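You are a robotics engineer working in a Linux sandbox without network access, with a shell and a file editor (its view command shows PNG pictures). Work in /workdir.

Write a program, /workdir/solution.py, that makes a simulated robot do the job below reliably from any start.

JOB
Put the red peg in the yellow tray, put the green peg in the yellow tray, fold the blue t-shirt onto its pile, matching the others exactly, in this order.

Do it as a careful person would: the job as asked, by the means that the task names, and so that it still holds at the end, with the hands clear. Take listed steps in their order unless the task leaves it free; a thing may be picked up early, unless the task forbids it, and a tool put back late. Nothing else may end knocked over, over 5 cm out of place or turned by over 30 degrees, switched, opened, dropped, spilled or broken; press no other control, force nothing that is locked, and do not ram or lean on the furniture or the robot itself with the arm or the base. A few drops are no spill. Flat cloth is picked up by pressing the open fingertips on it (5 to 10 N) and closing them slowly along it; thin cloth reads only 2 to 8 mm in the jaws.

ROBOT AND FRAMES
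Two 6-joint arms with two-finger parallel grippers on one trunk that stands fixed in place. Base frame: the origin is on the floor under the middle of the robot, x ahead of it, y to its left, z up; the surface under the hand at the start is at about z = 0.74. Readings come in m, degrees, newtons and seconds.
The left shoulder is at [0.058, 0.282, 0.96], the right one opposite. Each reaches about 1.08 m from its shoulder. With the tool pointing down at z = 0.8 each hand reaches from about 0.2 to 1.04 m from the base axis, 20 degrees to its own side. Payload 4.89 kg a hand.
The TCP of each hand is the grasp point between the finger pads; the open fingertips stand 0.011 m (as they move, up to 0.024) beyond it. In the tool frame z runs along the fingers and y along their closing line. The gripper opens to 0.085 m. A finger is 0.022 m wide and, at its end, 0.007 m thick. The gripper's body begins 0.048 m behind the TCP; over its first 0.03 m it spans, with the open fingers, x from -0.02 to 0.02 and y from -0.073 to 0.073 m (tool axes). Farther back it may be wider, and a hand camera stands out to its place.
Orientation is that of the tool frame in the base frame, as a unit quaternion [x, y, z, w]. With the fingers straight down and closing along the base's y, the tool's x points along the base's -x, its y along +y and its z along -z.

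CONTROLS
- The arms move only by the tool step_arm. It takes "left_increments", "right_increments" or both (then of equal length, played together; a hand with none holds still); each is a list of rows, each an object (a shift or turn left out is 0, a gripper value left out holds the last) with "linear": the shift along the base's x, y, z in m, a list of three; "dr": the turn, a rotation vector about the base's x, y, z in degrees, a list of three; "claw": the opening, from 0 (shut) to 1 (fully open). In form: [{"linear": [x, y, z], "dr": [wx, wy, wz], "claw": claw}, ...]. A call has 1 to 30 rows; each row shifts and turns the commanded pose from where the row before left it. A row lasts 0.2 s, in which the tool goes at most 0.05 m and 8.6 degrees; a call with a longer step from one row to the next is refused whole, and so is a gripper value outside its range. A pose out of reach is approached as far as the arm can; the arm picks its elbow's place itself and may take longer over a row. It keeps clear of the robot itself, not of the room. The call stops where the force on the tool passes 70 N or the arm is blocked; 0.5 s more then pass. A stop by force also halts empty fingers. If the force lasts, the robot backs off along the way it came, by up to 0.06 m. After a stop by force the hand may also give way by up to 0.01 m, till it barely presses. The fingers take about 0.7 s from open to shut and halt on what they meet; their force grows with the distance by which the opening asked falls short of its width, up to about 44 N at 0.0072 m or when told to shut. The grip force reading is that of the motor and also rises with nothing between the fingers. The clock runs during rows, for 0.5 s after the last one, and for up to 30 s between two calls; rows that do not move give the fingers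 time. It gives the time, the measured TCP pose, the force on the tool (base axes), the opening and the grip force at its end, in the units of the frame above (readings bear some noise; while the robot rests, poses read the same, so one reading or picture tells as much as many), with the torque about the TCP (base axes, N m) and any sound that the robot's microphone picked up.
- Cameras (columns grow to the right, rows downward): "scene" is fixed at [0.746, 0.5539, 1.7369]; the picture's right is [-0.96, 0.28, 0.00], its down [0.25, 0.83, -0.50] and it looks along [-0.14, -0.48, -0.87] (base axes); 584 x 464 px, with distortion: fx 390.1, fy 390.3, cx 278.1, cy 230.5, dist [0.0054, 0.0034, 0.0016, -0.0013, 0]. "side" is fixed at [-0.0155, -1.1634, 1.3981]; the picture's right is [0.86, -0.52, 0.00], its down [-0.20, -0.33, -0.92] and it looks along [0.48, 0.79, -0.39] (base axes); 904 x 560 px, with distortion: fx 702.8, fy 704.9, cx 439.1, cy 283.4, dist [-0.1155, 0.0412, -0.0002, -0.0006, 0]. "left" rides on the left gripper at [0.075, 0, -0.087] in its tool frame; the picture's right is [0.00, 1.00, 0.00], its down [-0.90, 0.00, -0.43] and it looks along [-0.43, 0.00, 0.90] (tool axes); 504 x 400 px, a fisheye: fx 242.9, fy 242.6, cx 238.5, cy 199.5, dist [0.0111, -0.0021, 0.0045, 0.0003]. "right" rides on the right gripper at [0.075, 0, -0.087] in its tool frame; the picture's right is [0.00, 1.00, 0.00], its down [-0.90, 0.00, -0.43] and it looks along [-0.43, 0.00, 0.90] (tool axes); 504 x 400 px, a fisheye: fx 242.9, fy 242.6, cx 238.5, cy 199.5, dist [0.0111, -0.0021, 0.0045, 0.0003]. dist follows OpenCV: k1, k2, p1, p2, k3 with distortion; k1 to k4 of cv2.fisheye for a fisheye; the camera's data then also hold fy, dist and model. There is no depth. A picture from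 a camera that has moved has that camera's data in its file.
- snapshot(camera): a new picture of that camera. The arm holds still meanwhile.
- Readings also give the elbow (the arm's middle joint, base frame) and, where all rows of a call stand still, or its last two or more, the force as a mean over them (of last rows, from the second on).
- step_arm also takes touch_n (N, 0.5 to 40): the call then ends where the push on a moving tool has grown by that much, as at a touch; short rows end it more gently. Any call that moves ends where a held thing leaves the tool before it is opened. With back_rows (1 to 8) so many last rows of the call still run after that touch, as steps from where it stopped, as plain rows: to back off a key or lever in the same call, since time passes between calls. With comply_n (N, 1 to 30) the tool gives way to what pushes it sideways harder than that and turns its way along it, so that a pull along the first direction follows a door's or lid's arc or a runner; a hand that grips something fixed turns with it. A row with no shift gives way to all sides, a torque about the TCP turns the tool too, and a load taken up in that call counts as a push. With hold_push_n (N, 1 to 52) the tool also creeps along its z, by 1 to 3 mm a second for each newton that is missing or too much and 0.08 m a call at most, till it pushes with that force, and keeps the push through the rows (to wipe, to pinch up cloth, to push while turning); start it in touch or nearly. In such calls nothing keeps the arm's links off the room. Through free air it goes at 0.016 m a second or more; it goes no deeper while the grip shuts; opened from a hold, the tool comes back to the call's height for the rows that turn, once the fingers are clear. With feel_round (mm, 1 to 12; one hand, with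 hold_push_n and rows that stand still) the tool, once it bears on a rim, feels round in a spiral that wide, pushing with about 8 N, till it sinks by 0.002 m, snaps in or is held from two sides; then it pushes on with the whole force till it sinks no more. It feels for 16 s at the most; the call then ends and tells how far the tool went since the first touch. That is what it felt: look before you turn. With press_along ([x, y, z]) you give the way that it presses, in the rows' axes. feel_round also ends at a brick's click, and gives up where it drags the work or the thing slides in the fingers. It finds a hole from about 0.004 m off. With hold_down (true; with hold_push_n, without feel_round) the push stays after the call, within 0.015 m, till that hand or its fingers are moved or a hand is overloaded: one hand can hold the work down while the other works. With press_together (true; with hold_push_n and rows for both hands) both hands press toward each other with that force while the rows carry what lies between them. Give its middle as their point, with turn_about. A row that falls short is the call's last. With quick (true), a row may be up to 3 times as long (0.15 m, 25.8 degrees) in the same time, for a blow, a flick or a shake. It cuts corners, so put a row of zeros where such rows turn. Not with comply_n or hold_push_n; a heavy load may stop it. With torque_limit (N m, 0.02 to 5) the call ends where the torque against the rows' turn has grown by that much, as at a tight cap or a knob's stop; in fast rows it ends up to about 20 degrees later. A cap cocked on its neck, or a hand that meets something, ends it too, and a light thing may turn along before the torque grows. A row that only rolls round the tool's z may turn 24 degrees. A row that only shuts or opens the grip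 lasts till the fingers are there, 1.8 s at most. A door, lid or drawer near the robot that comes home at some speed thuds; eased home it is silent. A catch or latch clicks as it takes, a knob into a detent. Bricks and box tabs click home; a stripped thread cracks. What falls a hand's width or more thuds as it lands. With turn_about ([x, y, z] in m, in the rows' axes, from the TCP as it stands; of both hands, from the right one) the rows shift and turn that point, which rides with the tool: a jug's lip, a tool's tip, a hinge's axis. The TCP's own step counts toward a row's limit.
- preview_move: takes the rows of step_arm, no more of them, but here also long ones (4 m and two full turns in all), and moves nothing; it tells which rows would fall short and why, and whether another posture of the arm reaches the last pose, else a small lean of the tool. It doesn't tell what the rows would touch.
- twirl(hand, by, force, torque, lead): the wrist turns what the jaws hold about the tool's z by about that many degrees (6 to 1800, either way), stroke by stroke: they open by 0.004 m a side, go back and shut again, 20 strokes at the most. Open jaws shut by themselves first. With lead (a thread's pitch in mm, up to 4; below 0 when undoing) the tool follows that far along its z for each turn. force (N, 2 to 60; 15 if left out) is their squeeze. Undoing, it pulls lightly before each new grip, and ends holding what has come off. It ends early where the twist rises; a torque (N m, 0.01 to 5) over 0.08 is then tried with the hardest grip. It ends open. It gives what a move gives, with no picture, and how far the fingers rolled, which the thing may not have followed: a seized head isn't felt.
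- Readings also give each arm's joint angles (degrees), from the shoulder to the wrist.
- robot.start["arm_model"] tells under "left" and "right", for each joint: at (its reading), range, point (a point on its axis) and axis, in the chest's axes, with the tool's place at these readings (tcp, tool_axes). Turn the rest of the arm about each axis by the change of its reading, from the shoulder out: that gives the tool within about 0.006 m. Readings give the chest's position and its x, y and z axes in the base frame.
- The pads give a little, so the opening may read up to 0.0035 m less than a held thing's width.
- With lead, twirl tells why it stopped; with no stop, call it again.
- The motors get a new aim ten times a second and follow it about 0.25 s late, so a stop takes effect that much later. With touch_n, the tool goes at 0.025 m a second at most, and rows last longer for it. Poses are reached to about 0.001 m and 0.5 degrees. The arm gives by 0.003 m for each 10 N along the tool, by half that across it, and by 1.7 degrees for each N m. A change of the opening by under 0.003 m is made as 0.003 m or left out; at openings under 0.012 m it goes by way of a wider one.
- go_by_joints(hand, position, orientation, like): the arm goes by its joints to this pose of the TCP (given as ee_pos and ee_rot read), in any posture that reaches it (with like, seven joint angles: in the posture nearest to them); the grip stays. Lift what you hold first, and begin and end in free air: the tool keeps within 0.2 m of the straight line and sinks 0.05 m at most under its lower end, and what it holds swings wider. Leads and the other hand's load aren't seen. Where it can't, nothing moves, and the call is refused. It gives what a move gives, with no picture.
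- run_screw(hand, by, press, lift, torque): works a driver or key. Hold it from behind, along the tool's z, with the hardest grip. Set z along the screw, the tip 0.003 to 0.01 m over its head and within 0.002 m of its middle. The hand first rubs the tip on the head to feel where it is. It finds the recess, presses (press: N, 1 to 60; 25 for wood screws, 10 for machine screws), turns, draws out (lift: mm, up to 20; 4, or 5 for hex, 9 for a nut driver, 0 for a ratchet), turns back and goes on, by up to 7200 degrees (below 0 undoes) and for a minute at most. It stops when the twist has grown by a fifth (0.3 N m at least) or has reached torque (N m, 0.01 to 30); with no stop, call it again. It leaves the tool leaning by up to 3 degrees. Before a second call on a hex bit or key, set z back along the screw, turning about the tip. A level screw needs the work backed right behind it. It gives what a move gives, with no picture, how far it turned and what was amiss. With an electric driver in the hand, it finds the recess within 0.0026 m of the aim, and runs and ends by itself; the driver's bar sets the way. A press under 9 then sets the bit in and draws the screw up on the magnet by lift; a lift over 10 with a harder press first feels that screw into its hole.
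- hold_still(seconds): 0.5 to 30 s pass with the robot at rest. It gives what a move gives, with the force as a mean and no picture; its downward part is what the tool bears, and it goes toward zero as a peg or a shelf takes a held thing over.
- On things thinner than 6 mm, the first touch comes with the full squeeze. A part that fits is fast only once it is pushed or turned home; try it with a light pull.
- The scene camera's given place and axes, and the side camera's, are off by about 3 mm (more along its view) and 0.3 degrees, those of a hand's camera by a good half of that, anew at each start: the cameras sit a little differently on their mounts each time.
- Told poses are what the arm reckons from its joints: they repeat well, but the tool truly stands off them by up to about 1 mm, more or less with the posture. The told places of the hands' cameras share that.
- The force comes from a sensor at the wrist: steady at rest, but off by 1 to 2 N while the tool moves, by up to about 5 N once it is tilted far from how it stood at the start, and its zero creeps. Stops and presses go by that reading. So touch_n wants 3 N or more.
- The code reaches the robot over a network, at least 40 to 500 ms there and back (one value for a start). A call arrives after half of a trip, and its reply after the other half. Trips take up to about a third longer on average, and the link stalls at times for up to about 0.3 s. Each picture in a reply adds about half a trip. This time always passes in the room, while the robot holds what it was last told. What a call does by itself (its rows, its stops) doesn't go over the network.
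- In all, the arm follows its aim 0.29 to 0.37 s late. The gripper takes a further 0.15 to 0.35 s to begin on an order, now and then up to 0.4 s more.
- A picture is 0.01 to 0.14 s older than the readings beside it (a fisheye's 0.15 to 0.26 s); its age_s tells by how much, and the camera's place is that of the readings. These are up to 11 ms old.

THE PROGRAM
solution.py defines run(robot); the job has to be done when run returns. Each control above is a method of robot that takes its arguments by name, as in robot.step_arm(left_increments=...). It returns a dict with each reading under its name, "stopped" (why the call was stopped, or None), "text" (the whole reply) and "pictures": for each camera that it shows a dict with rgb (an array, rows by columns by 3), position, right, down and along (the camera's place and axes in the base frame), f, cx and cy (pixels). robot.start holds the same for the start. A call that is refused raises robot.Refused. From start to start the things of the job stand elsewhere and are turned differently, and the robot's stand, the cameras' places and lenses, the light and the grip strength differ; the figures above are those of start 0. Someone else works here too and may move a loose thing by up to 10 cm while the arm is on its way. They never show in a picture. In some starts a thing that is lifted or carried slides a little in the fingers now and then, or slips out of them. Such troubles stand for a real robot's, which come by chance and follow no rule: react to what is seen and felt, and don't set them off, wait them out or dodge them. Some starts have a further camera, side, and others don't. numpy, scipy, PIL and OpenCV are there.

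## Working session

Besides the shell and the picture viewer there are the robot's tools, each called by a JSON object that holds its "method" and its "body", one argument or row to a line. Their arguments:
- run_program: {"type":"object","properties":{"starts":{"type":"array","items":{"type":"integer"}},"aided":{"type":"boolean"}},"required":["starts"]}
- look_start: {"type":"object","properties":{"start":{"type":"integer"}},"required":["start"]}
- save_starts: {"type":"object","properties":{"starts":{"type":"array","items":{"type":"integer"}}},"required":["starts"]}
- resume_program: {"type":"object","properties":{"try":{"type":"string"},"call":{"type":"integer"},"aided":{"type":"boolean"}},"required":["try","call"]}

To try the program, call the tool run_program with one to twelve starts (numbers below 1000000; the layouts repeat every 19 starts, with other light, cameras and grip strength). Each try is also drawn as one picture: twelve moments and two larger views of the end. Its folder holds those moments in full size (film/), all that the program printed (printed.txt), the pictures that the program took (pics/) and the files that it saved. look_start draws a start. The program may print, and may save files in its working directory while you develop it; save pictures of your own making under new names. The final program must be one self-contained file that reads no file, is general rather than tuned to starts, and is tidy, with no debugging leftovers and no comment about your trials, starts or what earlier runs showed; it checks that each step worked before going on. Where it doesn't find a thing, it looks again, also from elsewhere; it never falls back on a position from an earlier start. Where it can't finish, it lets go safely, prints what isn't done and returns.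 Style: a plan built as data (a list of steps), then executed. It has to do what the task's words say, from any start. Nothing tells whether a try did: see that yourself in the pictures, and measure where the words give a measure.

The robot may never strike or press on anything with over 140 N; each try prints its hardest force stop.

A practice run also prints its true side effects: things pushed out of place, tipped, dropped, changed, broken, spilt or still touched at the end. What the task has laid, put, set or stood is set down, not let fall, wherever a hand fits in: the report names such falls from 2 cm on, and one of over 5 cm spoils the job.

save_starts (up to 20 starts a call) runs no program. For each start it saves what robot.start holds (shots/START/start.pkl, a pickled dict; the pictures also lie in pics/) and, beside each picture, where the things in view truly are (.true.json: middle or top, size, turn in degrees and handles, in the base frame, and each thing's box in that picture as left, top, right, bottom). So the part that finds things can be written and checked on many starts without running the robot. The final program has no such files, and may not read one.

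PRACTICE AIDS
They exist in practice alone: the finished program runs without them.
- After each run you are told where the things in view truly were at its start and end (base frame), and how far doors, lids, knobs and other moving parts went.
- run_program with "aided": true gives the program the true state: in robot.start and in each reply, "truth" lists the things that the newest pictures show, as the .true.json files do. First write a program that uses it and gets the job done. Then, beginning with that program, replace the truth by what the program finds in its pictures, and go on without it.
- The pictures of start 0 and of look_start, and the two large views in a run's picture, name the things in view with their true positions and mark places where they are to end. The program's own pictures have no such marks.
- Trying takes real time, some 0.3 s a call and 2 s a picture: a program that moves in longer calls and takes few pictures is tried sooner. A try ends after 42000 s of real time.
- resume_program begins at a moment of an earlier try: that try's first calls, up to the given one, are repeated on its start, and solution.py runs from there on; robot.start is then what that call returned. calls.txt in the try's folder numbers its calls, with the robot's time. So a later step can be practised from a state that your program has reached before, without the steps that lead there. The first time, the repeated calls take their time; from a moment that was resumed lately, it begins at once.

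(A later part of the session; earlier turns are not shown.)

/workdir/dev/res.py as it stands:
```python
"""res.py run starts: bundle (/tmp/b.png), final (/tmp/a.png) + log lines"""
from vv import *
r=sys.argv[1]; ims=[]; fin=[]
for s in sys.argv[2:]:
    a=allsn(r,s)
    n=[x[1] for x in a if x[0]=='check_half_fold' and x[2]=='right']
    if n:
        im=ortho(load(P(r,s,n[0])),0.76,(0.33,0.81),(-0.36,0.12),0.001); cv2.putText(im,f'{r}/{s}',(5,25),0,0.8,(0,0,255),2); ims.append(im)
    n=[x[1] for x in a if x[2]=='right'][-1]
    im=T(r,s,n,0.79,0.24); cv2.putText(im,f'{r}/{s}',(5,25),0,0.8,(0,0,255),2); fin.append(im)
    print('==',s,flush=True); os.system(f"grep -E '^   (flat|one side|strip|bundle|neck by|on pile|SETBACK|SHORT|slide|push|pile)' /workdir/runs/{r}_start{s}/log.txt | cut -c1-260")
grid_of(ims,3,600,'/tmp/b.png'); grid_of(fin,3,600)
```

```bash
cd /workdir; grep -v '     T ' runs/034_start43/log.txt | cut -c1-260 | head -190
```

```text
V {}
STAGE survey
1 [overview<search<survey] t=2.2 rows=6 wall=5 stop=None | l [0.569, 0.25, 1.33] F [-0.1, -0.1, -0.3] w 0.0851 ff 0.1 | r [0.569, -0.33, 1.329] F [0.0, -0.3, -0.4] w 0.0851 ff 0.1
2 snap left
3 snap right
survey [ 0.297  1.05   0.692 -0.898] Box([0.775, -0.4925], -90.0, [0.13, 0.115]) Box([0.5107, -0.5067], 5.3, [0.3527, 0.2771])
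STAGE pegs
4 [overview<search<put_peg_in_tray] t=4.8 rows=1 wall=3 stop=None | l [0.57, 0.25, 1.33] F [-0.8, 0.3, -0.4] w 0.0851 ff 0.0 | r [0.57, -0.33, 1.329] F [0.1, -0.3, -0.2] w 0.0851 ff 0.0
5 snap left
6 snap right
7 [aim_at_peg<take_peg<put_peg_in_tray] t=10.6 rows=16 wall=10 stop=None | l [0.57, 0.25, 1.33] F [0.1, 0.0, -0.1] w 0.0851 ff 0.0 | r [0.688, 0.31, 0.909] F [0.3, -2.0, 0.2] w 0.0851 ff 0.0
8 snap right
   peg red Box([0.6888, 0.3107], 23.6, [0.0634, 0.0182]) -> Box([0.6915, 0.3107], 23.1, [0.0782, 0.0219])
9 [take_peg<put_peg_in_tray<<lambda>] t=13.3 rows=2 wall=5 stop=None | l [0.57, 0.25, 1.33] F [0.1, 0.3, -0.3] w 0.0851 ff 0.0 | r [0.687, 0.308, 0.814] F [-0.2, -1.1, 0.5] w 0.0462 ff 0.1
10 [take_peg<put_peg_in_tray<<lambda>] t=16.1 rows=1 wall=7 stop=None | l [0.57, 0.25, 1.33] F [-0.2, 0.3, -0.3] w 0.0851 ff 0.1 | r [0.686, 0.308, 0.768] F [0.2, -1.4, 1.0] w 0.0459 ff 0.1
11 [take_peg<put_peg_in_tray<<lambda>] t=18.0 rows=1 wall=6 stop=None | l [0.57, 0.25, 1.33] F [0.1, 0.1, -0.3] w 0.0851 ff 0.0 | r [0.686, 0.308, 0.768] F [0.5, -1.5, 0.7] w 0.0178 ff 32.9
12 [carry_peg<lay_peg_in_tray<put_peg_in_tray] t=24.0 rows=25 wall=21 stop=None | l [0.57, 0.25, 1.33] F [0.0, -0.2, -0.5] w 0.0851 ff 0.0 | r [0.79, -0.352, 0.811] F [-0.8, -1.3, 0.3] w 0.0178 ff 32.8
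13 [tray_in_place<lay_peg_in_tray<put_peg_in_tray] t=26.1 rows=5 wall=8 stop=None | l [0.57, 0.25, 1.33] F [-0.2, 0.3, 0.0] w 0.0851 ff 0.0 | r [0.835, -0.492, 0.812] F [-0.8, -1.5, 0.2] w 0.0178 ff 32.4
14 snap right
   tray Box([0.775, -0.4925], -90.0, [0.13, 0.12]) -> [(Box([0.78, -0.4925], -90.0, [0.132, 0.11]), np.float64(1.0))]
15 [carry_peg<put_peg_down<lay_peg_in_tray] t=28.6 rows=4 wall=7 stop=None | l [0.569, 0.25, 1.33] F [0.1, -0.2, 0.0] w 0.0851 ff 0.1 | r [0.77, -0.516, 0.811] F [-0.1, -1.7, -0.5] w 0.0178 ff 32.8
16 [put_peg_down<lay_peg_in_tray<put_peg_in_tray] t=31.5 rows=1 wall=10 stop=stopped in row 1 (right hand): the force on the tool changed by as much as was asked; the commanded pose now lies on the row's line, as far along as the tool got | l [0.57, 0.25, 1.33
   SHORT 0.001 right joints allow a turn about the tool's z of: [190.0, -150.0]
17 [let_go<put_peg_down<lay_peg_in_tray] t=33.1 rows=1 wall=5 stop=None | l [0.57, 0.25, 1.33] F [-0.1, -0.2, -0.2] w 0.0851 ff 0.1 | r [0.77, -0.516, 0.772] F [-0.6, -1.5, 0.6] w 0.03 ff 0.1
18 [let_go<put_peg_down<lay_peg_in_tray] t=35.8 rows=5 wall=6 stop=None | l [0.57, 0.25, 1.33] F [-0.5, -0.1, -0.3] w 0.0851 ff 0.0 | r [0.75, -0.516, 0.93] F [0.5, 0.3, -1.1] w 0.0851 ff 0.1
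19 [overview<search<put_peg_in_tray] t=39.7 rows=10 wall=8 stop=None | l [0.569, 0.25, 1.33] F [0.0, -0.2, -0.1] w 0.0851 ff 0.0 | r [0.57, -0.33, 1.33] F [0.9, 0.9, -0.1] w 0.0851 ff 0.0
20 snap left
21 snap right
STAGE pegs
22 [overview<search<put_peg_in_tray] t=43.2 rows=1 wall=6 stop=None | l [0.57, 0.25, 1.33] F [0.3, 0.2, -0.1] w 0.0851 ff 0.1 | r [0.57, -0.33, 1.33] F [0.6, 0.6, -0.1] w 0.0851 ff 0.0
23 snap left
24 snap right
25 [aim_at_peg<take_peg<put_peg_in_tray] t=47.7 rows=11 wall=9 stop=None | l [0.826, 0.292, 0.91] F [-0.4, -0.4, -0.1] w 0.0851 ff 0.1 | r [0.569, -0.33, 1.33] F [0.0, -0.4, -0.5] w 0.0851 ff 0.0
26 snap left
   peg green Box([0.826, 0.2913], 23.3, [0.0574, 0.0181]) -> Box([0.8208, 0.2891], 24.4, [0.0759, 0.0219])
27 [take_peg<put_peg_in_tray<<lambda>] t=50.0 rows=3 wall=5 stop=None | l [0.821, 0.289, 0.812] F [0.0, -0.3, 0.3] w 0.0462 ff 0.1 | r [0.57, -0.33, 1.33] F [0.5, -0.4, 0.1] w 0.0851 ff 0.1
28 [take_peg<put_peg_in_tray<<lambda>] t=52.8 rows=1 wall=7 stop=None | l [0.82, 0.289, 0.767] F [-0.2, 0.0, 0.4] w 0.0462 ff 0.0 | r [0.57, -0.33, 1.33] F [0.1, -0.4, 0.0] w 0.0851 ff 0.0
29 [take_peg<put_peg_in_tray<<lambda>] t=55.0 rows=1 wall=7 stop=None | l [0.82, 0.289, 0.767] F [0.0, -0.3, 0.6] w 0.0178 ff 33.3 | r [0.57, -0.33, 1.33] F [0.3, -0.5, 0.1] w 0.0851 ff 0.0
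   spot [ 0.75749987 -0.15      ] 21.161263542012005
30 [carry_peg<put_peg_down<pass_peg_on] t=59.4 rows=16 wall=14 stop=None | l [0.757, -0.15, 0.795] F [-0.4, 0.1, -0.8] w 0.0178 ff 32.9 | r [0.569, -0.33, 1.33] F [0.2, -0.4, -0.4] w 0.0851 ff 0.1
31 [put_peg_down<pass_peg_on<put_peg_in_tray] t=62.0 rows=1 wall=10 stop=stopped in row 1 (left hand): the force on the tool changed by as much as was asked; the commanded pose now lies on the row's line, as far along as the tool got | l [0.757, -0.15, 0.767] 
   SHORT 0.002 left joints allow a turn about the tool's z of: [220.0, -120.0]
32 [let_go<put_peg_down<pass_peg_on] t=63.6 rows=1 wall=5 stop=None | l [0.757, -0.15, 0.767] F [-0.7, -0.3, 0.4] w 0.03 ff 0.0 | r [0.57, -0.33, 1.33] F [-0.2, -0.3, -0.6] w 0.0851 ff 0.2
33 [let_go<put_peg_down<pass_peg_on] t=66.2 rows=5 wall=7 stop=None | l [0.757, -0.15, 0.93] F [-0.6, -0.3, -0.2] w 0.0851 ff 0.1 | r [0.57, -0.33, 1.33] F [0.2, -0.3, -0.4] w 0.0851 ff 0.0
34 [overview<search<put_peg_in_tray] t=69.9 rows=13 wall=10 stop=None | l [0.57, 0.25, 1.33] F [0.2, -0.4, -0.5] w 0.0851 ff 0.0 | r [0.57, -0.33, 1.33] F [0.0, -1.0, -1.3] w 0.0851 ff 0.0
35 snap left
36 snap right
37 [aim_at_peg<take_peg<put_peg_in_tray] t=74.5 rows=11 wall=9 stop=None | l [0.569, 0.25, 1.33] F [-0.6, 0.0, 0.3] w 0.0851 ff 0.0 | r [0.756, -0.151, 0.909] F [-0.1, -0.1, -0.3] w 0.0851 ff 0.2
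38 snap right
   peg green Box([0.7567, -0.1505], 22.4, [0.0623, 0.0182]) -> Box([0.7541, -0.1537], 20.9, [0.0759, 0.0219])
39 [take_peg<put_peg_in_tray<<lambda>] t=76.8 rows=3 wall=5 stop=None | l [0.569, 0.25, 1.33] F [0.2, -0.3, 0.2] w 0.0851 ff 0.0 | r [0.754, -0.154, 0.812] F [-0.1, -0.3, 0.3] w 0.0462 ff 0.1
40 [take_peg<put_peg_in_tray<<lambda>] t=79.6 rows=1 wall=7 stop=None | l [0.57, 0.25, 1.33] F [-0.5, 0.1, -0.1] w 0.0851 ff 0.1 | r [0.754, -0.154, 0.766] F [0.1, 0.3, 0.0] w 0.0462 ff 0.2
41 [take_peg<put_peg_in_tray<<lambda>] t=82.0 rows=1 wall=8 stop=None | l [0.57, 0.25, 1.33] F [-0.5, 0.1, 0.3] w 0.0851 ff 0.0 | r [0.754, -0.154, 0.766] F [0.0, 0.3, 0.1] w 0.0181 ff 32.6
42 [carry_peg<lay_peg_in_tray<put_peg_in_tray] t=84.8 rows=9 wall=10 stop=None | l [0.57, 0.25, 1.33] F [-0.1, -0.1, -0.2] w 0.0851 ff 0.2 | r [0.794, -0.353, 0.81] F [0.0, 0.1, -0.2] w 0.0178 ff 32.1
43 [tray_in_place<lay_peg_in_tray<put_peg_in_tray] t=86.5 rows=5 wall=7 stop=stopped in row 5 (right hand): the held thing left the tool; the commanded pose is now the measured one | l [0.57, 0.25, 1.33] F [0.1, -0.3, -0.4] w 0.0851 ff 0.1 | r [0.83, -0.466, 0
   SHORT 0.028 right joints allow a turn about the tool's z of: [180.0, -160.0]
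44 snap right
   tray Box([0.775, -0.4925], -90.0, [0.13, 0.12]) -> [(Box([0.779, -0.4915], -90.0, [0.134, 0.112]), np.float64(1.0))]
45 [let_go<put_peg_down<lay_peg_in_tray] t=88.8 rows=1 wall=5 stop=None | l [0.57, 0.25, 1.33] F [0.0, -0.2, -0.2] w 0.0851 ff 0.1 | r [0.83, -0.466, 0.809] F [0.1, 0.1, -0.5] w 0.0118 ff 0.0
46 [let_go<put_peg_down<lay_peg_in_tray] t=91.2 rows=4 wall=6 stop=None | l [0.57, 0.25, 1.33] F [0.0, 0.1, -0.2] w 0.0851 ff 0.1 | r [0.831, -0.466, 0.931] F [0.0, -0.4, -1.0] w 0.0851 ff 0.0
47 [overview<search<put_peg_in_tray] t=94.5 rows=11 wall=9 stop=None | l [0.571, 0.25, 1.33] F [-0.3, -0.2, -0.3] w 0.0851 ff 0.1 | r [0.57, -0.33, 1.33] F [-0.2, 0.3, -0.8] w 0.0851 ff 0.0
48 snap left
49 snap right
50 [aim_at_peg<take_peg<put_peg_in_tray] t=99.0 rows=10 wall=7 stop=None | l [0.57, 0.25, 1.33] F [-0.3, 0.4, 0.1] w 0.0851 ff 0.1 | r [0.798, -0.4, 0.911] F [0.6, 0.1, 0.0] w 0.0851 ff 0.2
51 snap right
   peg green Box([0.7982, -0.3997], 7.7, [0.0692, 0.0226]) -> Box([0.7987, -0.3981], 6.0, [0.0755, 0.0223])
52 [take_peg<put_peg_in_tray<<lambda>] t=101.2 rows=3 wall=4 stop=None | l [0.57, 0.25, 1.33] F [-0.3, -0.1, -0.4] w 0.0851 ff 0.1 | r [0.798, -0.398, 0.812] F [-0.1, 0.0, 0.0] w 0.0459 ff 0.0
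53 [take_peg<put_peg_in_tray<<lambda>] t=103.5 rows=1 wall=6 stop=stopped in row 1 (right hand): the force on the tool changed by as much as was asked; the commanded pose now lies on the row's line, as far along as the tool got | l [0.57, 0.25, 1.33] F [-0.5, 
   SHORT 0.025 right joints allow a turn about the tool's z of: [190.0, -160.0]
54 [take_peg<put_peg_in_tray<<lambda>] t=105.3 rows=1 wall=4 stop=None | l [0.57, 0.25, 1.33] F [-0.7, 0.3, -0.3] w 0.0851 ff 0.1 | r [0.799, -0.399, 0.794] F [0.0, -1.8, 5.1] w 0.0 ff 26.2
55 [let_go<take_peg<put_peg_in_tray] t=107.7 rows=1 wall=8 stop=None | l [0.57, 0.25, 1.33] F [-0.6, 0.0, -0.1] w 0.0851 ff 0.1 | r [0.799, -0.399, 0.794] F [0.0, -0.4, -0.4] w 0.0455 ff 0.1
56 [let_go<take_peg<put_peg_in_tray] t=109.6 rows=4 wall=5 stop=None | l [0.57, 0.25, 1.33] F [-0.2, 0.0, -0.4] w 0.0851 ff 0.1 | r [0.798, -0.399, 0.93] F [0.1, -0.1, -1.0] w 0.0851 ff 0.0
57 [overview<search<put_peg_in_tray] t=112.6 rows=10 wall=8 stop=None | l [0.571, 0.25, 1.33] F [-0.1, 0.0, -0.2] w 0.0851 ff 0.1 | r [0.569, -0.33, 1.329] F [0.3, -0.2, -0.6] w 0.0851 ff 0.0
58 snap left
59 snap right
60 [aim_at_peg<take_peg<put_peg_in_tray] t=117.2 rows=10 wall=9 stop=None | l [0.571, 0.25, 1.33] F [0.0, -0.1, -0.5] w 0.0851 ff 0.0 | r [0.803, -0.396, 0.91] F [0.0, -0.4, -0.1] w 0.0851 ff 0.0
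61 snap right
   peg green Box([0.8025, -0.3964], -0.8, [0.065, 0.018]) -> Box([0.7981, -0.3948], -0.8, [0.075, 0.0221])
62 [take_peg<put_peg_in_tray<<lambda>] t=119.4 rows=3 wall=5 stop=None | l [0.57, 0.25, 1.33] F [-0.1, -0.1, 0.1] w 0.0851 ff 0.1 | r [0.798, -0.394, 0.812] F [0.1, -0.6, 0.8] w 0.0462 ff 0.1
63 [take_peg<put_peg_in_tray<<lambda>] t=122.2 rows=1 wall=9 stop=None | l [0.57, 0.25, 1.33] F [-0.3, -0.6, -0.3] w 0.0851 ff 0.1 | r [0.798, -0.394, 0.767] F [0.1, -0.2, 0.0] w 0.0462 ff 0.2
64 [take_peg<put_peg_in_tray<<lambda>] t=128.3 rows=1 wall=33 stop=None | l [0.57, 0.25, 1.33] F [0.0, -0.2, -0.2] w 0.0851 ff 0.0 | r [0.799, -0.394, 0.768] F [-0.3, -0.3, 5.2] w 0.0207 ff 32.9
65 [carry_peg<lay_peg_in_tray<put_peg_in_tray] t=130.1 rows=4 wall=10 stop=None | l [0.57, 0.25, 1.33] F [0.2, 0.2, 0.1] w 0.0851 ff 0.0 | r [0.794, -0.334, 0.809] F [0.6, -1.3, -1.4] w 0.0207 ff 32.6
66 [tray_in_place<lay_peg_in_tray<put_peg_in_tray] t=132.2 rows=5 wall=10 stop=None | l [0.57, 0.25, 1.33] F [0.0, -0.1, -0.2] w 0.0851 ff 0.0 | r [0.839, -0.474, 0.809] F [-0.4, -0.1, -0.8] w 0.0207 ff 32.6
67 snap right
   tray Box([0.7737, -0.475], -90.0, [0.135, 0.1175]) -> [(Box([0.8367, -0.5677], -88.4, [0.1669, 0.1426]), np.float64(0.5199844780752814))]
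68 [carry_peg<put_peg_down<lay_peg_in_tray] t=134.7 rows=4 wall=9 stop=None | l [0.57, 0.25, 1.33] F [-0.5, 0.4, -0.4] w 0.0851 ff 0.1 | r [0.798, -0.394, 0.809] F [0.0, -1.1, -1.2] w 0.0207 ff 32.8
69 [put_peg_down<lay_peg_in_tray<put_peg_in_tray] t=137.7 rows=1 wall=15 stop=stopped in row 1 (right hand): the force on the tool changed by as much as was asked; the commanded pose now lies on the row's line, as far along as the tool got | l [0.57, 0.25, 1.3
   SHORT 0.004 right joints allow a turn about the tool's z of: [180.0, -160.0]
70 [let_go<put_peg_down<lay_peg_in_tray] t=139.4 rows=1 wall=8 stop=None | l [0.57, 0.25, 1.33] F [-0.4, 0.3, -0.5] w 0.0851 ff 0.1 | r [0.799, -0.394, 0.768] F [0.5, 0.1, 0.1] w 0.0326 ff 0.0
71 [let_go<put_peg_down<lay_peg_in_tray] t=142.0 rows=5 wall=7 stop=None | l [0.57, 0.25, 1.33] F [-0.1, 0.2, -0.3] w 0.0851 ff 0.1 | r [0.798, -0.394, 0.93] F [0.2, 0.1, -0.4] w 0.0851 ff 0.1
72 [overview<search<put_peg_in_tray] t=145.1 rows=10 wall=8 stop=None | l [0.571, 0.25, 1.33] F [-0.3, -0.4, -0.9] w 0.0851 ff 0.0 | r [0.568, -0.33, 1.329] F [0.5, -0.4, -0.7] w 0.0851 ff 0.1
73 snap left
74 snap right
75 [aim_at_peg<take_peg<put_peg_in_tray] t=149.4 rows=10 wall=9 stop=None | l [0.57, 0.25, 1.33] F [-0.1, 0.2, -0.4] w 0.0851 ff 0.0 | r [0.804, -0.397, 0.91] F [0.1, 0.1, 0.0] w 0.0851 ff 0.0
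76 snap right
   peg green Box([0.8051, -0.397], -1.9, [0.0551, 0.0126]) -> Box([0.7979, -0.3952], -3.8, [0.0749, 0.0204])
77 [take_peg<put_peg_in_tray<<lambda>] t=151.7 rows=3 wall=5 stop=None | l [0.57, 0.25, 1.33] F [-0.3, 0.0, -0.1] w 0.0851 ff 0.0 | r [0.797, -0.395, 0.812] F [0.1, -0.6, -0.5] w 0.0462 ff 0.0
78 [take_peg<put_peg_in_tray<<lambda>] t=154.5 rows=1 wall=7 stop=None | l [0.57, 0.25, 1.33] F [-0.6, 0.1, -0.2] w 0.0851 ff 0.0 | r [0.797, -0.395, 0.767] F [-0.2, 0.0, -0.2] w 0.0462 ff 0.1
79 [take_peg<put_peg_in_tray<<lambda>] t=160.5 rows=1 wall=31 stop=None | l [0.57, 0.25, 1.33] F [-0.8, 0.0, -0.2] w 0.0851 ff 0.1 | r [0.797, -0.395, 0.768] F [0.1, -0.7, 1.4] w 0.0207 ff 33.2
80 [carry_peg<lay_peg_in_tray<put_peg_in_tray] t=162.5 rows=5 wall=11 stop=None | l [0.57, 0.25, 1.33] F [-0.1, 0.2, -0.6] w 0.0851 ff 0.0 | r [0.794, -0.327, 0.81] F [0.0, -0.5, -0.8] w 0.0207 ff 32.6
81 [tray_in_place<lay_peg_in_tray<put_peg_in_tray] t=164.6 rows=5 wall=8 stop=None | l [0.57, 0.25, 1.33] F [-0.7, 0.2, -0.4] w 0.0851 ff 0.0 | r [0.839, -0.468, 0.81] F [0.5, -0.2, -0.9] w 0.0207 ff 33.0
82 snap right
   tray Box([0.775, -0.4675], -90.0, [0.135, 0.115]) -> [(Box([0.848, -0.5627], -86.1, [0.1682, 0.1525]), np.float64(0.48761980830670926))]
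83 [carry_peg<put_peg_down<lay_peg_in_tray] t=167.0 rows=4 wall=7 stop=None | l [0.57, 0.25, 1.33] F [-0.5, 0.2, -0.4] w 0.0851 ff 0.0 | r [0.796, -0.394, 0.81] F [0.4, -0.4, -1.1] w 0.0207 ff 32.8
84 [put_peg_down<lay_peg_in_tray<put_peg_in_tray] t=170.1 rows=1 wall=13 stop=stopped in row 1 (right hand): the force on the tool changed by as much as was asked; the commanded pose now lies on the row's line, as far along as the tool got | l [0.57, 0.25, 1.3
   SHORT 0.003 right joints allow a turn about the tool's z of: [180.0, -170.0]
85 [let_go<put_peg_down<lay_peg_in_tray] t=171.7 rows=1 wall=6 stop=None | l [0.57, 0.25, 1.33] F [0.0, 0.5, -0.1] w 0.0851 ff 0.1 | r [0.797, -0.395, 0.768] F [0.2, -0.8, 0.0] w 0.0326 ff 0.2
86 [let_go<put_peg_down<lay_peg_in_tray] t=174.4 rows=5 wall=7 stop=None | l [0.57, 0.25, 1.33] F [0.1, 0.0, -0.9] w 0.0851 ff 0.1 | r [0.796, -0.395, 0.93] F [0.5, -0.3, -0.3] w 0.0851 ff 0.1
87 [overview<search<put_peg_in_tray] t=177.5 rows=10 wall=9 stop=None | l [0.571, 0.25, 1.33] F [0.2, -0.2, -0.6] w 0.0851 ff 0.1 | r [0.569, -0.33, 1.33] F [0.3, -0.4, -0.6] w 0.0851 ff 0.0
88 snap left
89 snap right
90 [aim_at_peg<take_peg<put_peg_in_tray] t=181.8 rows=10 wall=9 stop=None | l [0.57, 0.25, 1.33] F [-0.3, 0.3, -0.4] w 0.0851 ff 0.0 | r [0.8, -0.396, 0.91] F [0.1, -0.4, 0.6] w 0.0851 ff 0.1
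91 snap right
   peg green Box([0.8001, -0.3966], -1.4, [0.06, 0.0131]) -> Box([0.7968, -0.3956], -5.5, [0.0752, 0.0207])
92 [take_peg<put_peg_in_tray<<lambda>] t=184.1 rows=3 wall=5 stop=None | l [0.57, 0.25, 1.33] F [0.0, -0.3, -0.6] w 0.0851 ff 0.1 | r [0.796, -0.396, 0.812] F [0.0, -0.5, 0.7] w 0.0462 ff 0.0
93 [take_peg<put_peg_in_tray<<lambda>] t=186.9 rows=1 wall=8 stop=None | l [0.57, 0.25, 1.33] F [0.0, -0.1, -0.3] w 0.0851 ff 0.0 | r [0.796, -0.396, 0.767] F [0.2, -0.5, -0.1] w 0.0462 ff 0.0
94 [take_peg<put_peg_in_tray<<lambda>] t=192.9 rows=1 wall=23 stop=None | l [0.57, 0.25, 1.33] F [-0.2, -0.4, -0.2] w 0.0851 ff 0.0 | r [0.797, -0.396, 0.769] F [1.0, 0.7, 3.2] w 0.0207 ff 32.3
95 [carry_peg<lay_peg_in_tray<put_peg_in_tray] t=194.9 rows=5 wall=7 stop=None | l [0.57, 0.25, 1.33] F [0.0, -0.5, 0.0] w 0.0851 ff 0.2 | r [0.795, -0.328, 0.81] F [0.4, -0.5, -1.3] w 0.0207 ff 32.4
96 [tray_in_place<lay_peg_in_tray<put_peg_in_tray] t=197.0 rows=5 wall=8 stop=None | l [0.57, 0.25, 1.33] F [-0.3, 0.3, -0.5] w 0.0851 ff 0.0 | r [0.84, -0.469, 0.81] F [0.1, -0.4, -1.6] w 0.0207 ff 32.5
97 snap right
   tray Box([0.775, -0.4678], 88.5, [0.135, 0.1181]) -> [(Box([0.8514, -0.5647], -85.5, [0.1719, 0.1511]), np.float64(0.4757085020242915))]
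98 [carry_peg<put_peg_down<lay_peg_in_tray] t=199.4 rows=4 wall=7 stop=None | l [0.57, 0.25, 1.33] F [0.0, -0.1, -0.2] w 0.0851 ff 0.0 | r [0.797, -0.395, 0.81] F [0.1, -0.5, -1.4] w 0.0207 ff 32.9
99 [put_peg_down<lay_peg_in_tray<put_peg_in_tray] t=202.5 rows=1 wall=12 stop=stopped in row 1 (right hand): the force on the tool changed by as much as was asked; the commanded pose now lies on the row's line, as far along as the tool got | l [0.57, 0.25, 1.3
   SHORT 0.004 right joints allow a turn about the tool's z of: [170.0, -170.0]
100 [let_go<put_peg_down<lay_peg_in_tray] t=204.1 rows=1 wall=5 stop=None | l [0.57, 0.25, 1.33] F [-0.4, 0.1, -0.4] w 0.0851 ff 0.0 | r [0.797, -0.396, 0.769] F [0.3, -0.2, 0.3] w 0.0326 ff 0.1
101 [let_go<put_peg_down<lay_peg_in_tray] t=206.8 rows=5 wall=7 stop=None | l [0.57, 0.25, 1.33] F [-0.2, 0.5, -0.5] w 0.0851 ff 0.1 | r [0.796, -0.396, 0.93] F [0.7, -0.5, -0.2] w 0.0851 ff 0.0
102 [overview<search<put_peg_in_tray] t=209.8 rows=10 wall=9 stop=None | l [0.571, 0.25, 1.33] F [0.1, 0.1, -0.1] w 0.0851 ff 0.1 | r [0.569, -0.331, 1.329] F [0.5, -0.1, -0.6] w 0.0851 ff 0.1
103 snap left
104 snap right
105 [aim_at_peg<take_peg<put_peg_in_tray] t=214.2 rows=10 wall=9 stop=None | l [0.57, 0.25, 1.33] F [0.1, -0.3, -0.8] w 0.0851 ff 0.1 | r [0.801, -0.398, 0.91] F [0.0, 0.0, -0.3] w 0.0851 ff 0.1
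106 snap right
   peg green Box([0.8023, -0.3983], -6.1, [0.056, 0.0127]) -> Box([0.7957, -0.3974], -6.7, [0.0755, 0.0206])
107 [take_peg<put_peg_in_tray<<lambda>] t=216.4 rows=3 wall=5 stop=None | l [0.57, 0.25, 1.33] F [-0.4, -0.1, -0.1] w 0.0851 ff 0.1 | r [0.794, -0.397, 0.812] F [0.7, 0.7, 0.2] w 0.0462 ff 0.1
108 [take_peg<put_peg_in_tray<<lambda>] t=219.2 rows=1 wall=7 stop=None | l [0.57, 0.25, 1.33] F [-0.3, -0.6, -0.1] w 0.0851 ff 0.1 | r [0.795, -0.397, 0.767] F [0.1, -0.2, 0.5] w 0.0462 ff 0.0
109 [take_peg<put_peg_in_tray<<lambda>] t=225.3 rows=1 wall=29 stop=None | l [0.57, 0.25, 1.33] F [-0.5, -0.2, -0.1] w 0.0851 ff 0.1 | r [0.795, -0.397, 0.768] F [0.3, -0.2, 3.0] w 0.0207 ff 32.7
110 [carry_peg<lay_peg_in_tray<put_peg_in_tray] t=227.5 rows=5 wall=10 stop=None | l [0.57, 0.25, 1.33] F [-0.1, -0.4, -0.2] w 0.0851 ff 0.1 | r [0.794, -0.327, 0.81] F [-0.3, -0.6, -1.1] w 0.0207 ff 32.8
111 [tray_in_place<lay_peg_in_tray<put_peg_in_tray] t=230.4 rows=5 wall=11 stop=None | l [0.57, 0.25, 1.33] F [0.1, -0.2, -0.7] w 0.0851 ff 0.0 | r [0.84, -0.467, 0.81] F [0.6, 0.4, -0.6] w 0.0207 ff 32.6
112 snap right
   tray Box([0.7756, -0.4674], 88.0, [0.1343, 0.119]) -> [(Box([0.8626, -0.5636], -84.6, [0.1741, 0.1645]), np.float64(0.45487077534791254))]
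113 [carry_peg<put_peg_down<lay_peg_in_tray] t=232.8 rows=4 wall=7 stop=None | l [0.57, 0.25, 1.33] F [0.0, -0.3, 0.0] w 0.0851 ff 0.0 | r [0.795, -0.397, 0.81] F [0.7, -0.6, -1.3] w 0.0207 ff 32.8
114 [put_peg_down<lay_peg_in_tray<put_peg_in_tray] t=235.9 rows=1 wall=13 stop=stopped in row 1 (right hand): the force on the tool changed by as much as was asked; the commanded pose now lies on the row's line, as far along as the tool got | l [0.57, 0.25, 1.
   SHORT 0.004 right joints allow a turn about the tool's z of: [170.0, -170.0]
115 [let_go<put_peg_down<lay_peg_in_tray] t=238.4 rows=1 wall=8 stop=None | l [0.57, 0.25, 1.33] F [0.1, -0.3, -0.4] w 0.0851 ff 0.1 | r [0.794, -0.398, 0.768] F [0.8, -0.2, 0.6] w 0.0329 ff 0.0
116 [let_go<put_peg_down<lay_peg_in_tray] t=241.1 rows=5 wall=6 stop=None | l [0.57, 0.25, 1.33] F [0.3, 0.3, -0.5] w 0.0851 ff 0.1 | r [0.795, -0.397, 0.93] F [0.1, 0.0, -0.5] w 0.0847 ff 0.0
117 [overview<search<put_peg_in_tray] t=244.1 rows=10 wall=7 stop=None | l [0.57, 0.25, 1.33] F [0.1, -0.4, -0.7] w 0.0851 ff 0.1 | r [0.569, -0.332, 1.329] F [0.3, -0.3, -1.1] w 0.0847 ff 0.1
118 snap left
119 snap right
120 [aim_at_peg<take_peg<put_peg_in_tray] t=248.6 rows=10 wall=7 stop=None | l [0.57, 0.25, 1.33] F [-0.3, 0.3, -0.1] w 0.0851 ff 0.0 | r [0.802, -0.4, 0.91] F [0.1, -0.2, 0.1] w 0.0851 ff 0.0
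121 snap right
   peg green Box([0.8022, -0.3989], -7.4, [0.0512, 0.014]) -> Box([0.7961, -0.3976], -6.7, [0.0746, 0.0204])
122 [take_peg<put_peg_in_tray<<lambda>] t=250.8 rows=3 wall=5 stop=None | l [0.57, 0.25, 1.33] F [0.0, -0.3, 0.1] w 0.0851 ff 0.0 | r [0.796, -0.399, 0.812] F [-0.4, -0.2, 0.3] w 0.0459 ff 0.0
123 [take_peg<put_peg_in_tray<<lambda>] t=253.7 rows=1 wall=7 stop=None | l [0.57, 0.25, 1.33] F [0.1, 0.0, -0.3] w 0.0851 ff 0.0 | r [0.796, -0.399, 0.767] F [0.6, 0.0, 0.3] w 0.0459 ff 0.1
124 [take_peg<put_peg_in_tray<<lambda>] t=259.7 rows=1 wall=29 stop=None | l [0.57, 0.25, 1.33] F [0.2, -0.1, -0.3] w 0.0851 ff 0.0 | r [0.796, -0.399, 0.768] F [0.0, 0.0, 4.2] w 0.0207 ff 32.4
125 [carry_peg<lay_peg_in_tray<put_peg_in_tray] t=261.8 rows=5 wall=11 stop=None | l [0.57, 0.25, 1.33] F [0.1, -0.1, -0.3] w 0.0851 ff 0.1 | r [0.795, -0.33, 0.809] F [0.5, -0.9, -1.0] w 0.0207 ff 33.4
126 [tray_in_place<lay_peg_in_tray<put_peg_in_tray] t=263.8 rows=5 wall=9 stop=None | l [0.57, 0.25, 1.33] F [-0.3, 0.1, -0.3] w 0.0851 ff 0.0 | r [0.84, -0.47, 0.809] F [-0.4, -0.2, -0.9] w 0.0207 ff 32.8
127 snap right
   tray Box([0.775, -0.4688], 88.2, [0.1326, 0.1178]) -> [(Box([0.8589, -0.5667], -86.0, [0.1743, 0.1629]), np.float64(0.4434678385936876))]
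128 [carry_peg<put_peg_down<lay_peg_in_tray] t=266.2 rows=4 wall=8 stop=None | l [0.57, 0.25, 1.33] F [-0.2, 0.1, -0.8] w 0.0851 ff 0.0 | r [0.796, -0.399, 0.809] F [0.5, -0.3, -1.5] w 0.0207 ff 32.6
129 [put_peg_down<lay_peg_in_tray<put_peg_in_tray] t=269.2 rows=1 wall=12 stop=stopped in row 1 (right hand): the force on the tool changed by as much as was asked; the commanded pose now lies on the row's line, as far along as the tool got | l [0.57, 0.25, 1.
   SHORT 0.004 right joints allow a turn about the tool's z of: [170.0, -170.0]
130 [let_go<put_peg_down<lay_peg_in_tray] t=270.8 rows=1 wall=5 stop=None | l [0.57, 0.25, 1.33] F [-0.3, 0.0, -0.4] w 0.0851 ff 0.0 | r [0.796, -0.399, 0.768] F [0.1, 0.5, -0.1] w 0.0326 ff 0.0
131 [let_go<put_peg_down<lay_peg_in_tray] t=272.9 rows=5 wall=5 stop=None | l [0.57, 0.25, 1.33] F [-0.3, -0.1, -0.5] w 0.0851 ff 0.0 | r [0.796, -0.399, 0.93] F [0.7, -0.3, -0.5] w 0.0851 ff 0.1
132 [overview<search<put_peg_in_tray] t=275.9 rows=10 wall=8 stop=None | l [0.571, 0.25, 1.33] F [0.2, 0.4, -0.8] w 0.0851 ff 0.2 | r [0.57, -0.33, 1.33] F [-0.2, -0.1, 0.0] w 0.0851 ff 0.0
133 snap left
134 snap right
135 [aim_at_peg<take_peg<put_peg_in_tray] t=280.3 rows=10 wall=8 stop=None | l [0.57, 0.25, 1.33] F [-0.6, 0.2, 0.2] w 0.0851 ff 0.1 | r [0.803, -0.402, 0.911] F [0.0, -0.3, 0.2] w 0.0851 ff 0.0
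136 snap right
   peg green Box([0.8039, -0.4024], -5.8, [0.048, 0.0129]) -> Box([0.7948, -0.4004], -9.0, [0.0752, 0.0205])
137 [take_peg<put_peg_in_tray<<lambda>] t=282.6 rows=3 wall=3 stop=None | l [0.57, 0.25, 1.33] F [-0.3, -0.1, -0.2] w 0.0851 ff 0.1 | r [0.795, -0.4, 0.812] F [0.6, 0.0, -0.4] w 0.0459 ff 0.0
138 [take_peg<put_peg_in_tray<<lambda>] t=285.4 rows=1 wall=6 stop=None | l [0.57, 0.25, 1.33] F [-0.1, -0.2, -0.1] w 0.0851 ff 0.0 | r [0.794, -0.4, 0.767] F [-0.1, -0.5, -0.3] w 0.0459 ff 0.1
139 [take_peg<put_peg_in_tray<<lambda>] t=291.5 rows=1 wall=25 stop=None | l [0.57, 0.25, 1.33] F [-0.2, -0.2, -0.2] w 0.0851 ff 0.2 | r [0.795, -0.4, 0.768] F [-0.2, 0.1, 2.7] w 0.0207 ff 33.3
140 [carry_peg<lay_peg_in_tray<put_peg_in_tray] t=293.5 rows=5 wall=10 stop=None | l [0.57, 0.25, 1.33] F [-0.3, 0.1, -0.5] w 0.0851 ff 0.1 | r [0.794, -0.329, 0.81] F [0.1, 0.0, -1.1] w 0.0207 ff 32.5
141 [tray_in_place<lay_peg_in_tray<put_peg_in_tray] t=296.4 rows=5 wall=10 stop=None | l [0.57, 0.25, 1.33] F [-0.7, -0.3, -0.3] w 0.0851 ff 0.1 | r [0.839, -0.469, 0.81] F [0.7, 0.1, -0.9] w 0.0207 ff 32.8
142 snap right
   tray Box([0.7741, -0.4706], 86.4, [0.1347, 0.119]) -> [(Box([0.8215, -0.5327], 48.3, [0.23, 0.1264]), np.float64(0.45439672801635994))]
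143 [carry_peg<put_peg_down<lay_peg_in_tray] t=299.7 rows=4 wall=9 stop=None | l [0.57, 0.25, 1.33] F [-0.8, -0.3, -0.3] w 0.0851 ff 0.1 | r [0.794, -0.4, 0.81] F [0.7, -0.4, -0.9] w 0.0207 ff 32.4
144 [put_peg_down<lay_peg_in_tray<put_peg_in_tray] t=302.8 rows=1 wall=11 stop=stopped in row 1 (right hand): the force on the tool changed by as much as was asked; the commanded pose now lies on the row's line, as far along as the tool got | l [0.57, 0.25, 1.
   SHORT 0.003 right joints allow a turn about the tool's z of: [170.0, -170.0]
145 [let_go<put_peg_down<lay_peg_in_tray] t=304.4 rows=1 wall=5 stop=None | l [0.57, 0.25, 1.33] F [-0.7, -0.1, -0.2] w 0.0851 ff 0.1 | r [0.795, -0.4, 0.768] F [0.1, 0.1, 0.3] w 0.0326 ff 0.1
146 [let_go<put_peg_down<lay_peg_in_tray] t=307.1 rows=5 wall=6 stop=None | l [0.57, 0.25, 1.33] F [-0.6, -0.2, -0.8] w 0.0851 ff 0.1 | r [0.794, -0.4, 0.929] F [0.0, -0.1, -0.6] w 0.0851 ff 0.2
   SETBACK put the green peg in the tray the green peg would not go into the tray
```

View /workdir/runs/034_start43/film.png

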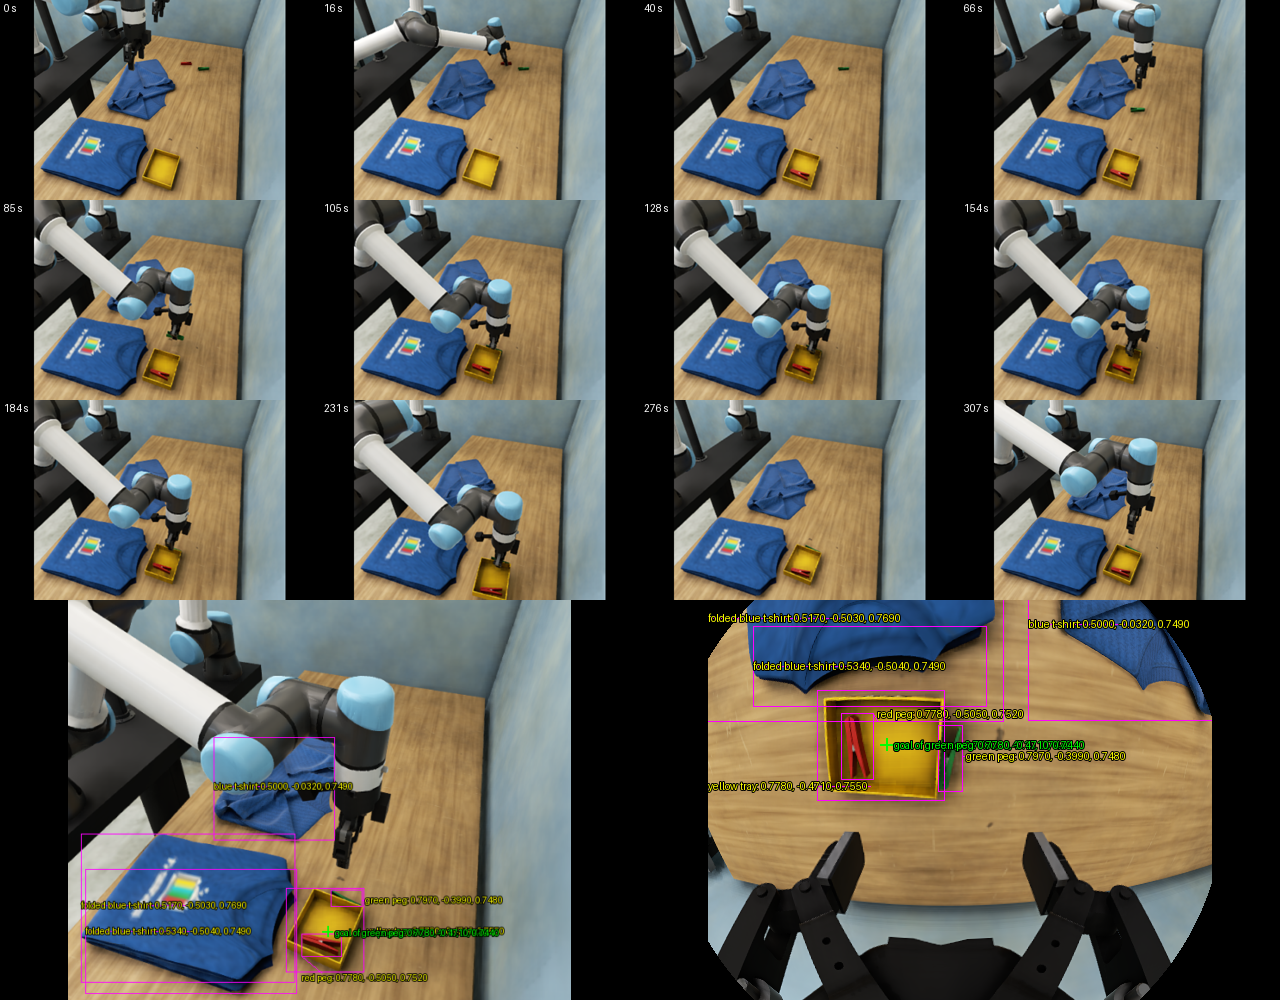

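```bash
cd /workdir/dev; python3 -u res.py 034 42 44 52 54 56 2>&1 | tail -20; for s in 42 44 52 54 56; do echo == $s; grep -E 'thin|SETBACK|on pile|strip|flat|left the tool' ../runs/034_start$s/log.txt | grep -v '^[0-9]* \[' | cut -c1-260; grep -c 'left the tool' ../runs/034_start$s/log.txt; done
```

```text
   strip [0.557 0.398] 89.6 0.95 90.0 [0.    0.001] edges [[0.138, 0.141, 0.141, 0.141, 0.141, 0.138, 0.138, 0.138, 0.136, 0.138, 0.138, 0.141], [0.136, 0.136, 0.136, 0.138, 0.138, 0.138, 0.138, 0.138, 0.138, 0.141, 0.138, 0.141]]
   bundle [0.56  0.028] -90.5 hem [ 0.285 -0.   ] lengths [0.315, 0.34, 0.339, 0.356, 0.325] widths [[-0.145, 0.138], [-0.14, 0.144], [-0.14, 0.144], [-0.142, 0.14], [-0.142, 0.137]]
   neck by print [ 0.344 -0.005]
   slide 0.0
   push 0.04
   pile Box([0.6118, -0.523], 3.1, [0.3499, 0.2759]) -> Box([0.6093, -0.5312], 5.0, [0.3507, 0.2769])
   on pile Box([0.6093, -0.578], 5.0, [0.3507, 0.2769]) [-0.18  -0.151] [0.183 0.153] neck [ 0.162 -0.002] Box([0.6106, -0.5766], 5.0, [0.3628, 0.3042]) fill 0.905
== 56
   SHORT 0.002 right joints allow a turn about the tool's z of: [190.0, -160.0]
   SHORT 0.003 right joints allow a turn about the tool's z of: [180.0, -160.0]
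   SHORT 0.006 right joints allow a turn about the tool's z of: [260.0, -80.0]
   flat [0.562 0.387] 89.0 0.93 side 87.1 [-0.653 -0.219] 0.307 [0.5497687  0.16815482]
   one side [0.55 0.42] 88.3 0.95 fold 90.0 [-0.004 -0.14 ] sleeve [-0.179 -0.171] corner [-0.637 -0.071] 0.263
   strip [0.56  0.416] 88.4 0.95 90.0 [-0.    -0.004] edges [[0.137, 0.137, 0.137, 0.137, 0.137, 0.134, 0.134, 0.134, 0.137, 0.137, 0.139, 0.137], [0.135, 0.135, 0.135, 0.137, 0.137, 0.137, 0.137, 0.137, 0.137, 0.136, 0.135, 0.134]]
   bundle [0.555 0.046] -89.4 hem [ 0.286 -0.002] lengths [0.303, 0.323, 0.335, 0.352, 0.321] widths [[-0.141, 0.135], [-0.139, 0.14], [-0.137, 0.139], [-0.138, 0.136], [-0.138, 0.138]]
   neck by print [ 0.337 -0.007]
   slide 0.0
   push 0.0
   pile Box([0.453, -0.4731], 3.2, [0.3523, 0.2758]) -> Box([0.4541, -0.4732], 3.5, [0.3546, 0.2761])
   on pile Box([0.4541, -0.4732], 3.5, [0.3546, 0.2761]) [-0.178 -0.145] [0.178 0.149] neck [ 0.161 -0.002] Box([0.4538, -0.4715], 3.5, [0.3561, 0.294]) fill 0.912
== 42
STAGE check_flat
   flat [0.599 0.387] 88.8 0.93 side 86.3 [-0.66  -0.221] 0.304 [0.5909002 0.1670902]
   thin []
   strip [0.561 0.397] 89.1 0.94 89.4 [0. 0.] edges [[0.135, 0.137, 0.137, 0.136, 0.136, 0.143, 0.142, 0.139, 0.139, 0.141, 0.14, 0.142], [0.134, 0.137, 0.137, 0.138, 0.141, 0.136, 0.137, 0.14, 0.138, 0.141, 0.141, 0.142]]
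   thin []
   on pile Box([0.6065, -0.529], -0.5, [0.3499, 0.2763]) [-0.179 -0.153] [0.176 0.147] neck [ 0.16  -0.007] Box([0.6051, -0.5321], -0.5, [0.355, 0.2996]) fill 0.907
1
== 44
STAGE check_flat
   flat [0.568 0.399] 87.8 0.95 side 85.8 [-0.656 -0.229] 0.276 [0.5574322  0.18276824]
   thin []
   strip [0.568 0.416] 89.5 0.94 90.0 [-0.    -0.004] edges [[0.132, 0.137, 0.14, 0.14, 0.14, 0.14, 0.139, 0.139, 0.139, 0.139, 0.142, 0.142], [0.139, 0.139, 0.139, 0.142, 0.139, 0.142, 0.142, 0.14, 0.14, 0.14, 0.14, 0.14]]
   thin []
   on pile Box([0.6058, -0.4707], -2.0, [0.3494, 0.2755]) [-0.175 -0.154] [0.183 0.147] neck [ 0.165 -0.005] Box([0.6095, -0.474], -2.0, [0.3574, 0.3013]) fill 0.921
0
== 52
STAGE check_flat
   flat [0.653 0.374] 87.9 0.71 side 87.2 [-0.653 -0.241] 0.262 [0.6567339  0.14530884]
   thin []
   strip [0.613 0.403] 89.0 0.94 90.4 [0.    0.001] edges [[0.138, 0.141, 0.141, 0.139, 0.137, 0.135, 0.135, 0.135, 0.136, 0.136, 0.136, 0.137], [0.141, 0.141, 0.138, 0.137, 0.137, 0.139, 0.139, 0.136, 0.136, 0.135, 0.138, 0.137]]
   thin []
   on pile Box([0.6559, -0.5782], 4.2, [0.3493, 0.276]) [-0.171 -0.154] [0.187 0.143] neck [ 0.168 -0.01 ] Box([0.6644, -0.5831], 4.2, [0.3576, 0.2961]) fill 0.927
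0
== 54
STAGE check_flat
   flat [0.588 0.37 ] 90.8 0.92 side 86.4 [-0.653 -0.205] 0.292 [0.58192986 0.15160199]
   thin []
   strip [0.557 0.398] 89.6 0.95 90.0 [0.    0.001] edges [[0.138, 0.141, 0.141, 0.141, 0.141, 0.138, 0.138, 0.138, 0.136, 0.138, 0.138, 0.141], [0.136, 0.136, 0.136, 0.138, 0.138, 0.138, 0.138, 0.138, 0.138, 0.141, 0.138, 0.141]]
   thin []
   on pile Box([0.6093, -0.578], 5.0, [0.3507, 0.2769]) [-0.18  -0.151] [0.183 0.153] neck [ 0.162 -0.002] Box([0.6106, -0.5766], 5.0, [0.3628, 0.3042]) fill 0.905
0
== 56
STAGE check_flat
   flat [0.562 0.387] 89.0 0.93 side 87.1 [-0.653 -0.219] 0.307 [0.5497687  0.16815482]
   thin []
   strip [0.56  0.416] 88.4 0.95 90.0 [-0.    -0.004] edges [[0.137, 0.137, 0.137, 0.137, 0.137, 0.134, 0.134, 0.134, 0.137, 0.137, 0.139, 0.137], [0.135, 0.135, 0.135, 0.137, 0.137, 0.137, 0.137, 0.137, 0.137, 0.136, 0.135, 0.134]]
   thin []
   on pile Box([0.4541, -0.4732], 3.5, [0.3546, 0.2761]) [-0.178 -0.145] [0.178 0.149] neck [ 0.161 -0.002] Box([0.4538, -0.4715], 3.5, [0.3561, 0.294]) fill 0.912
0
```

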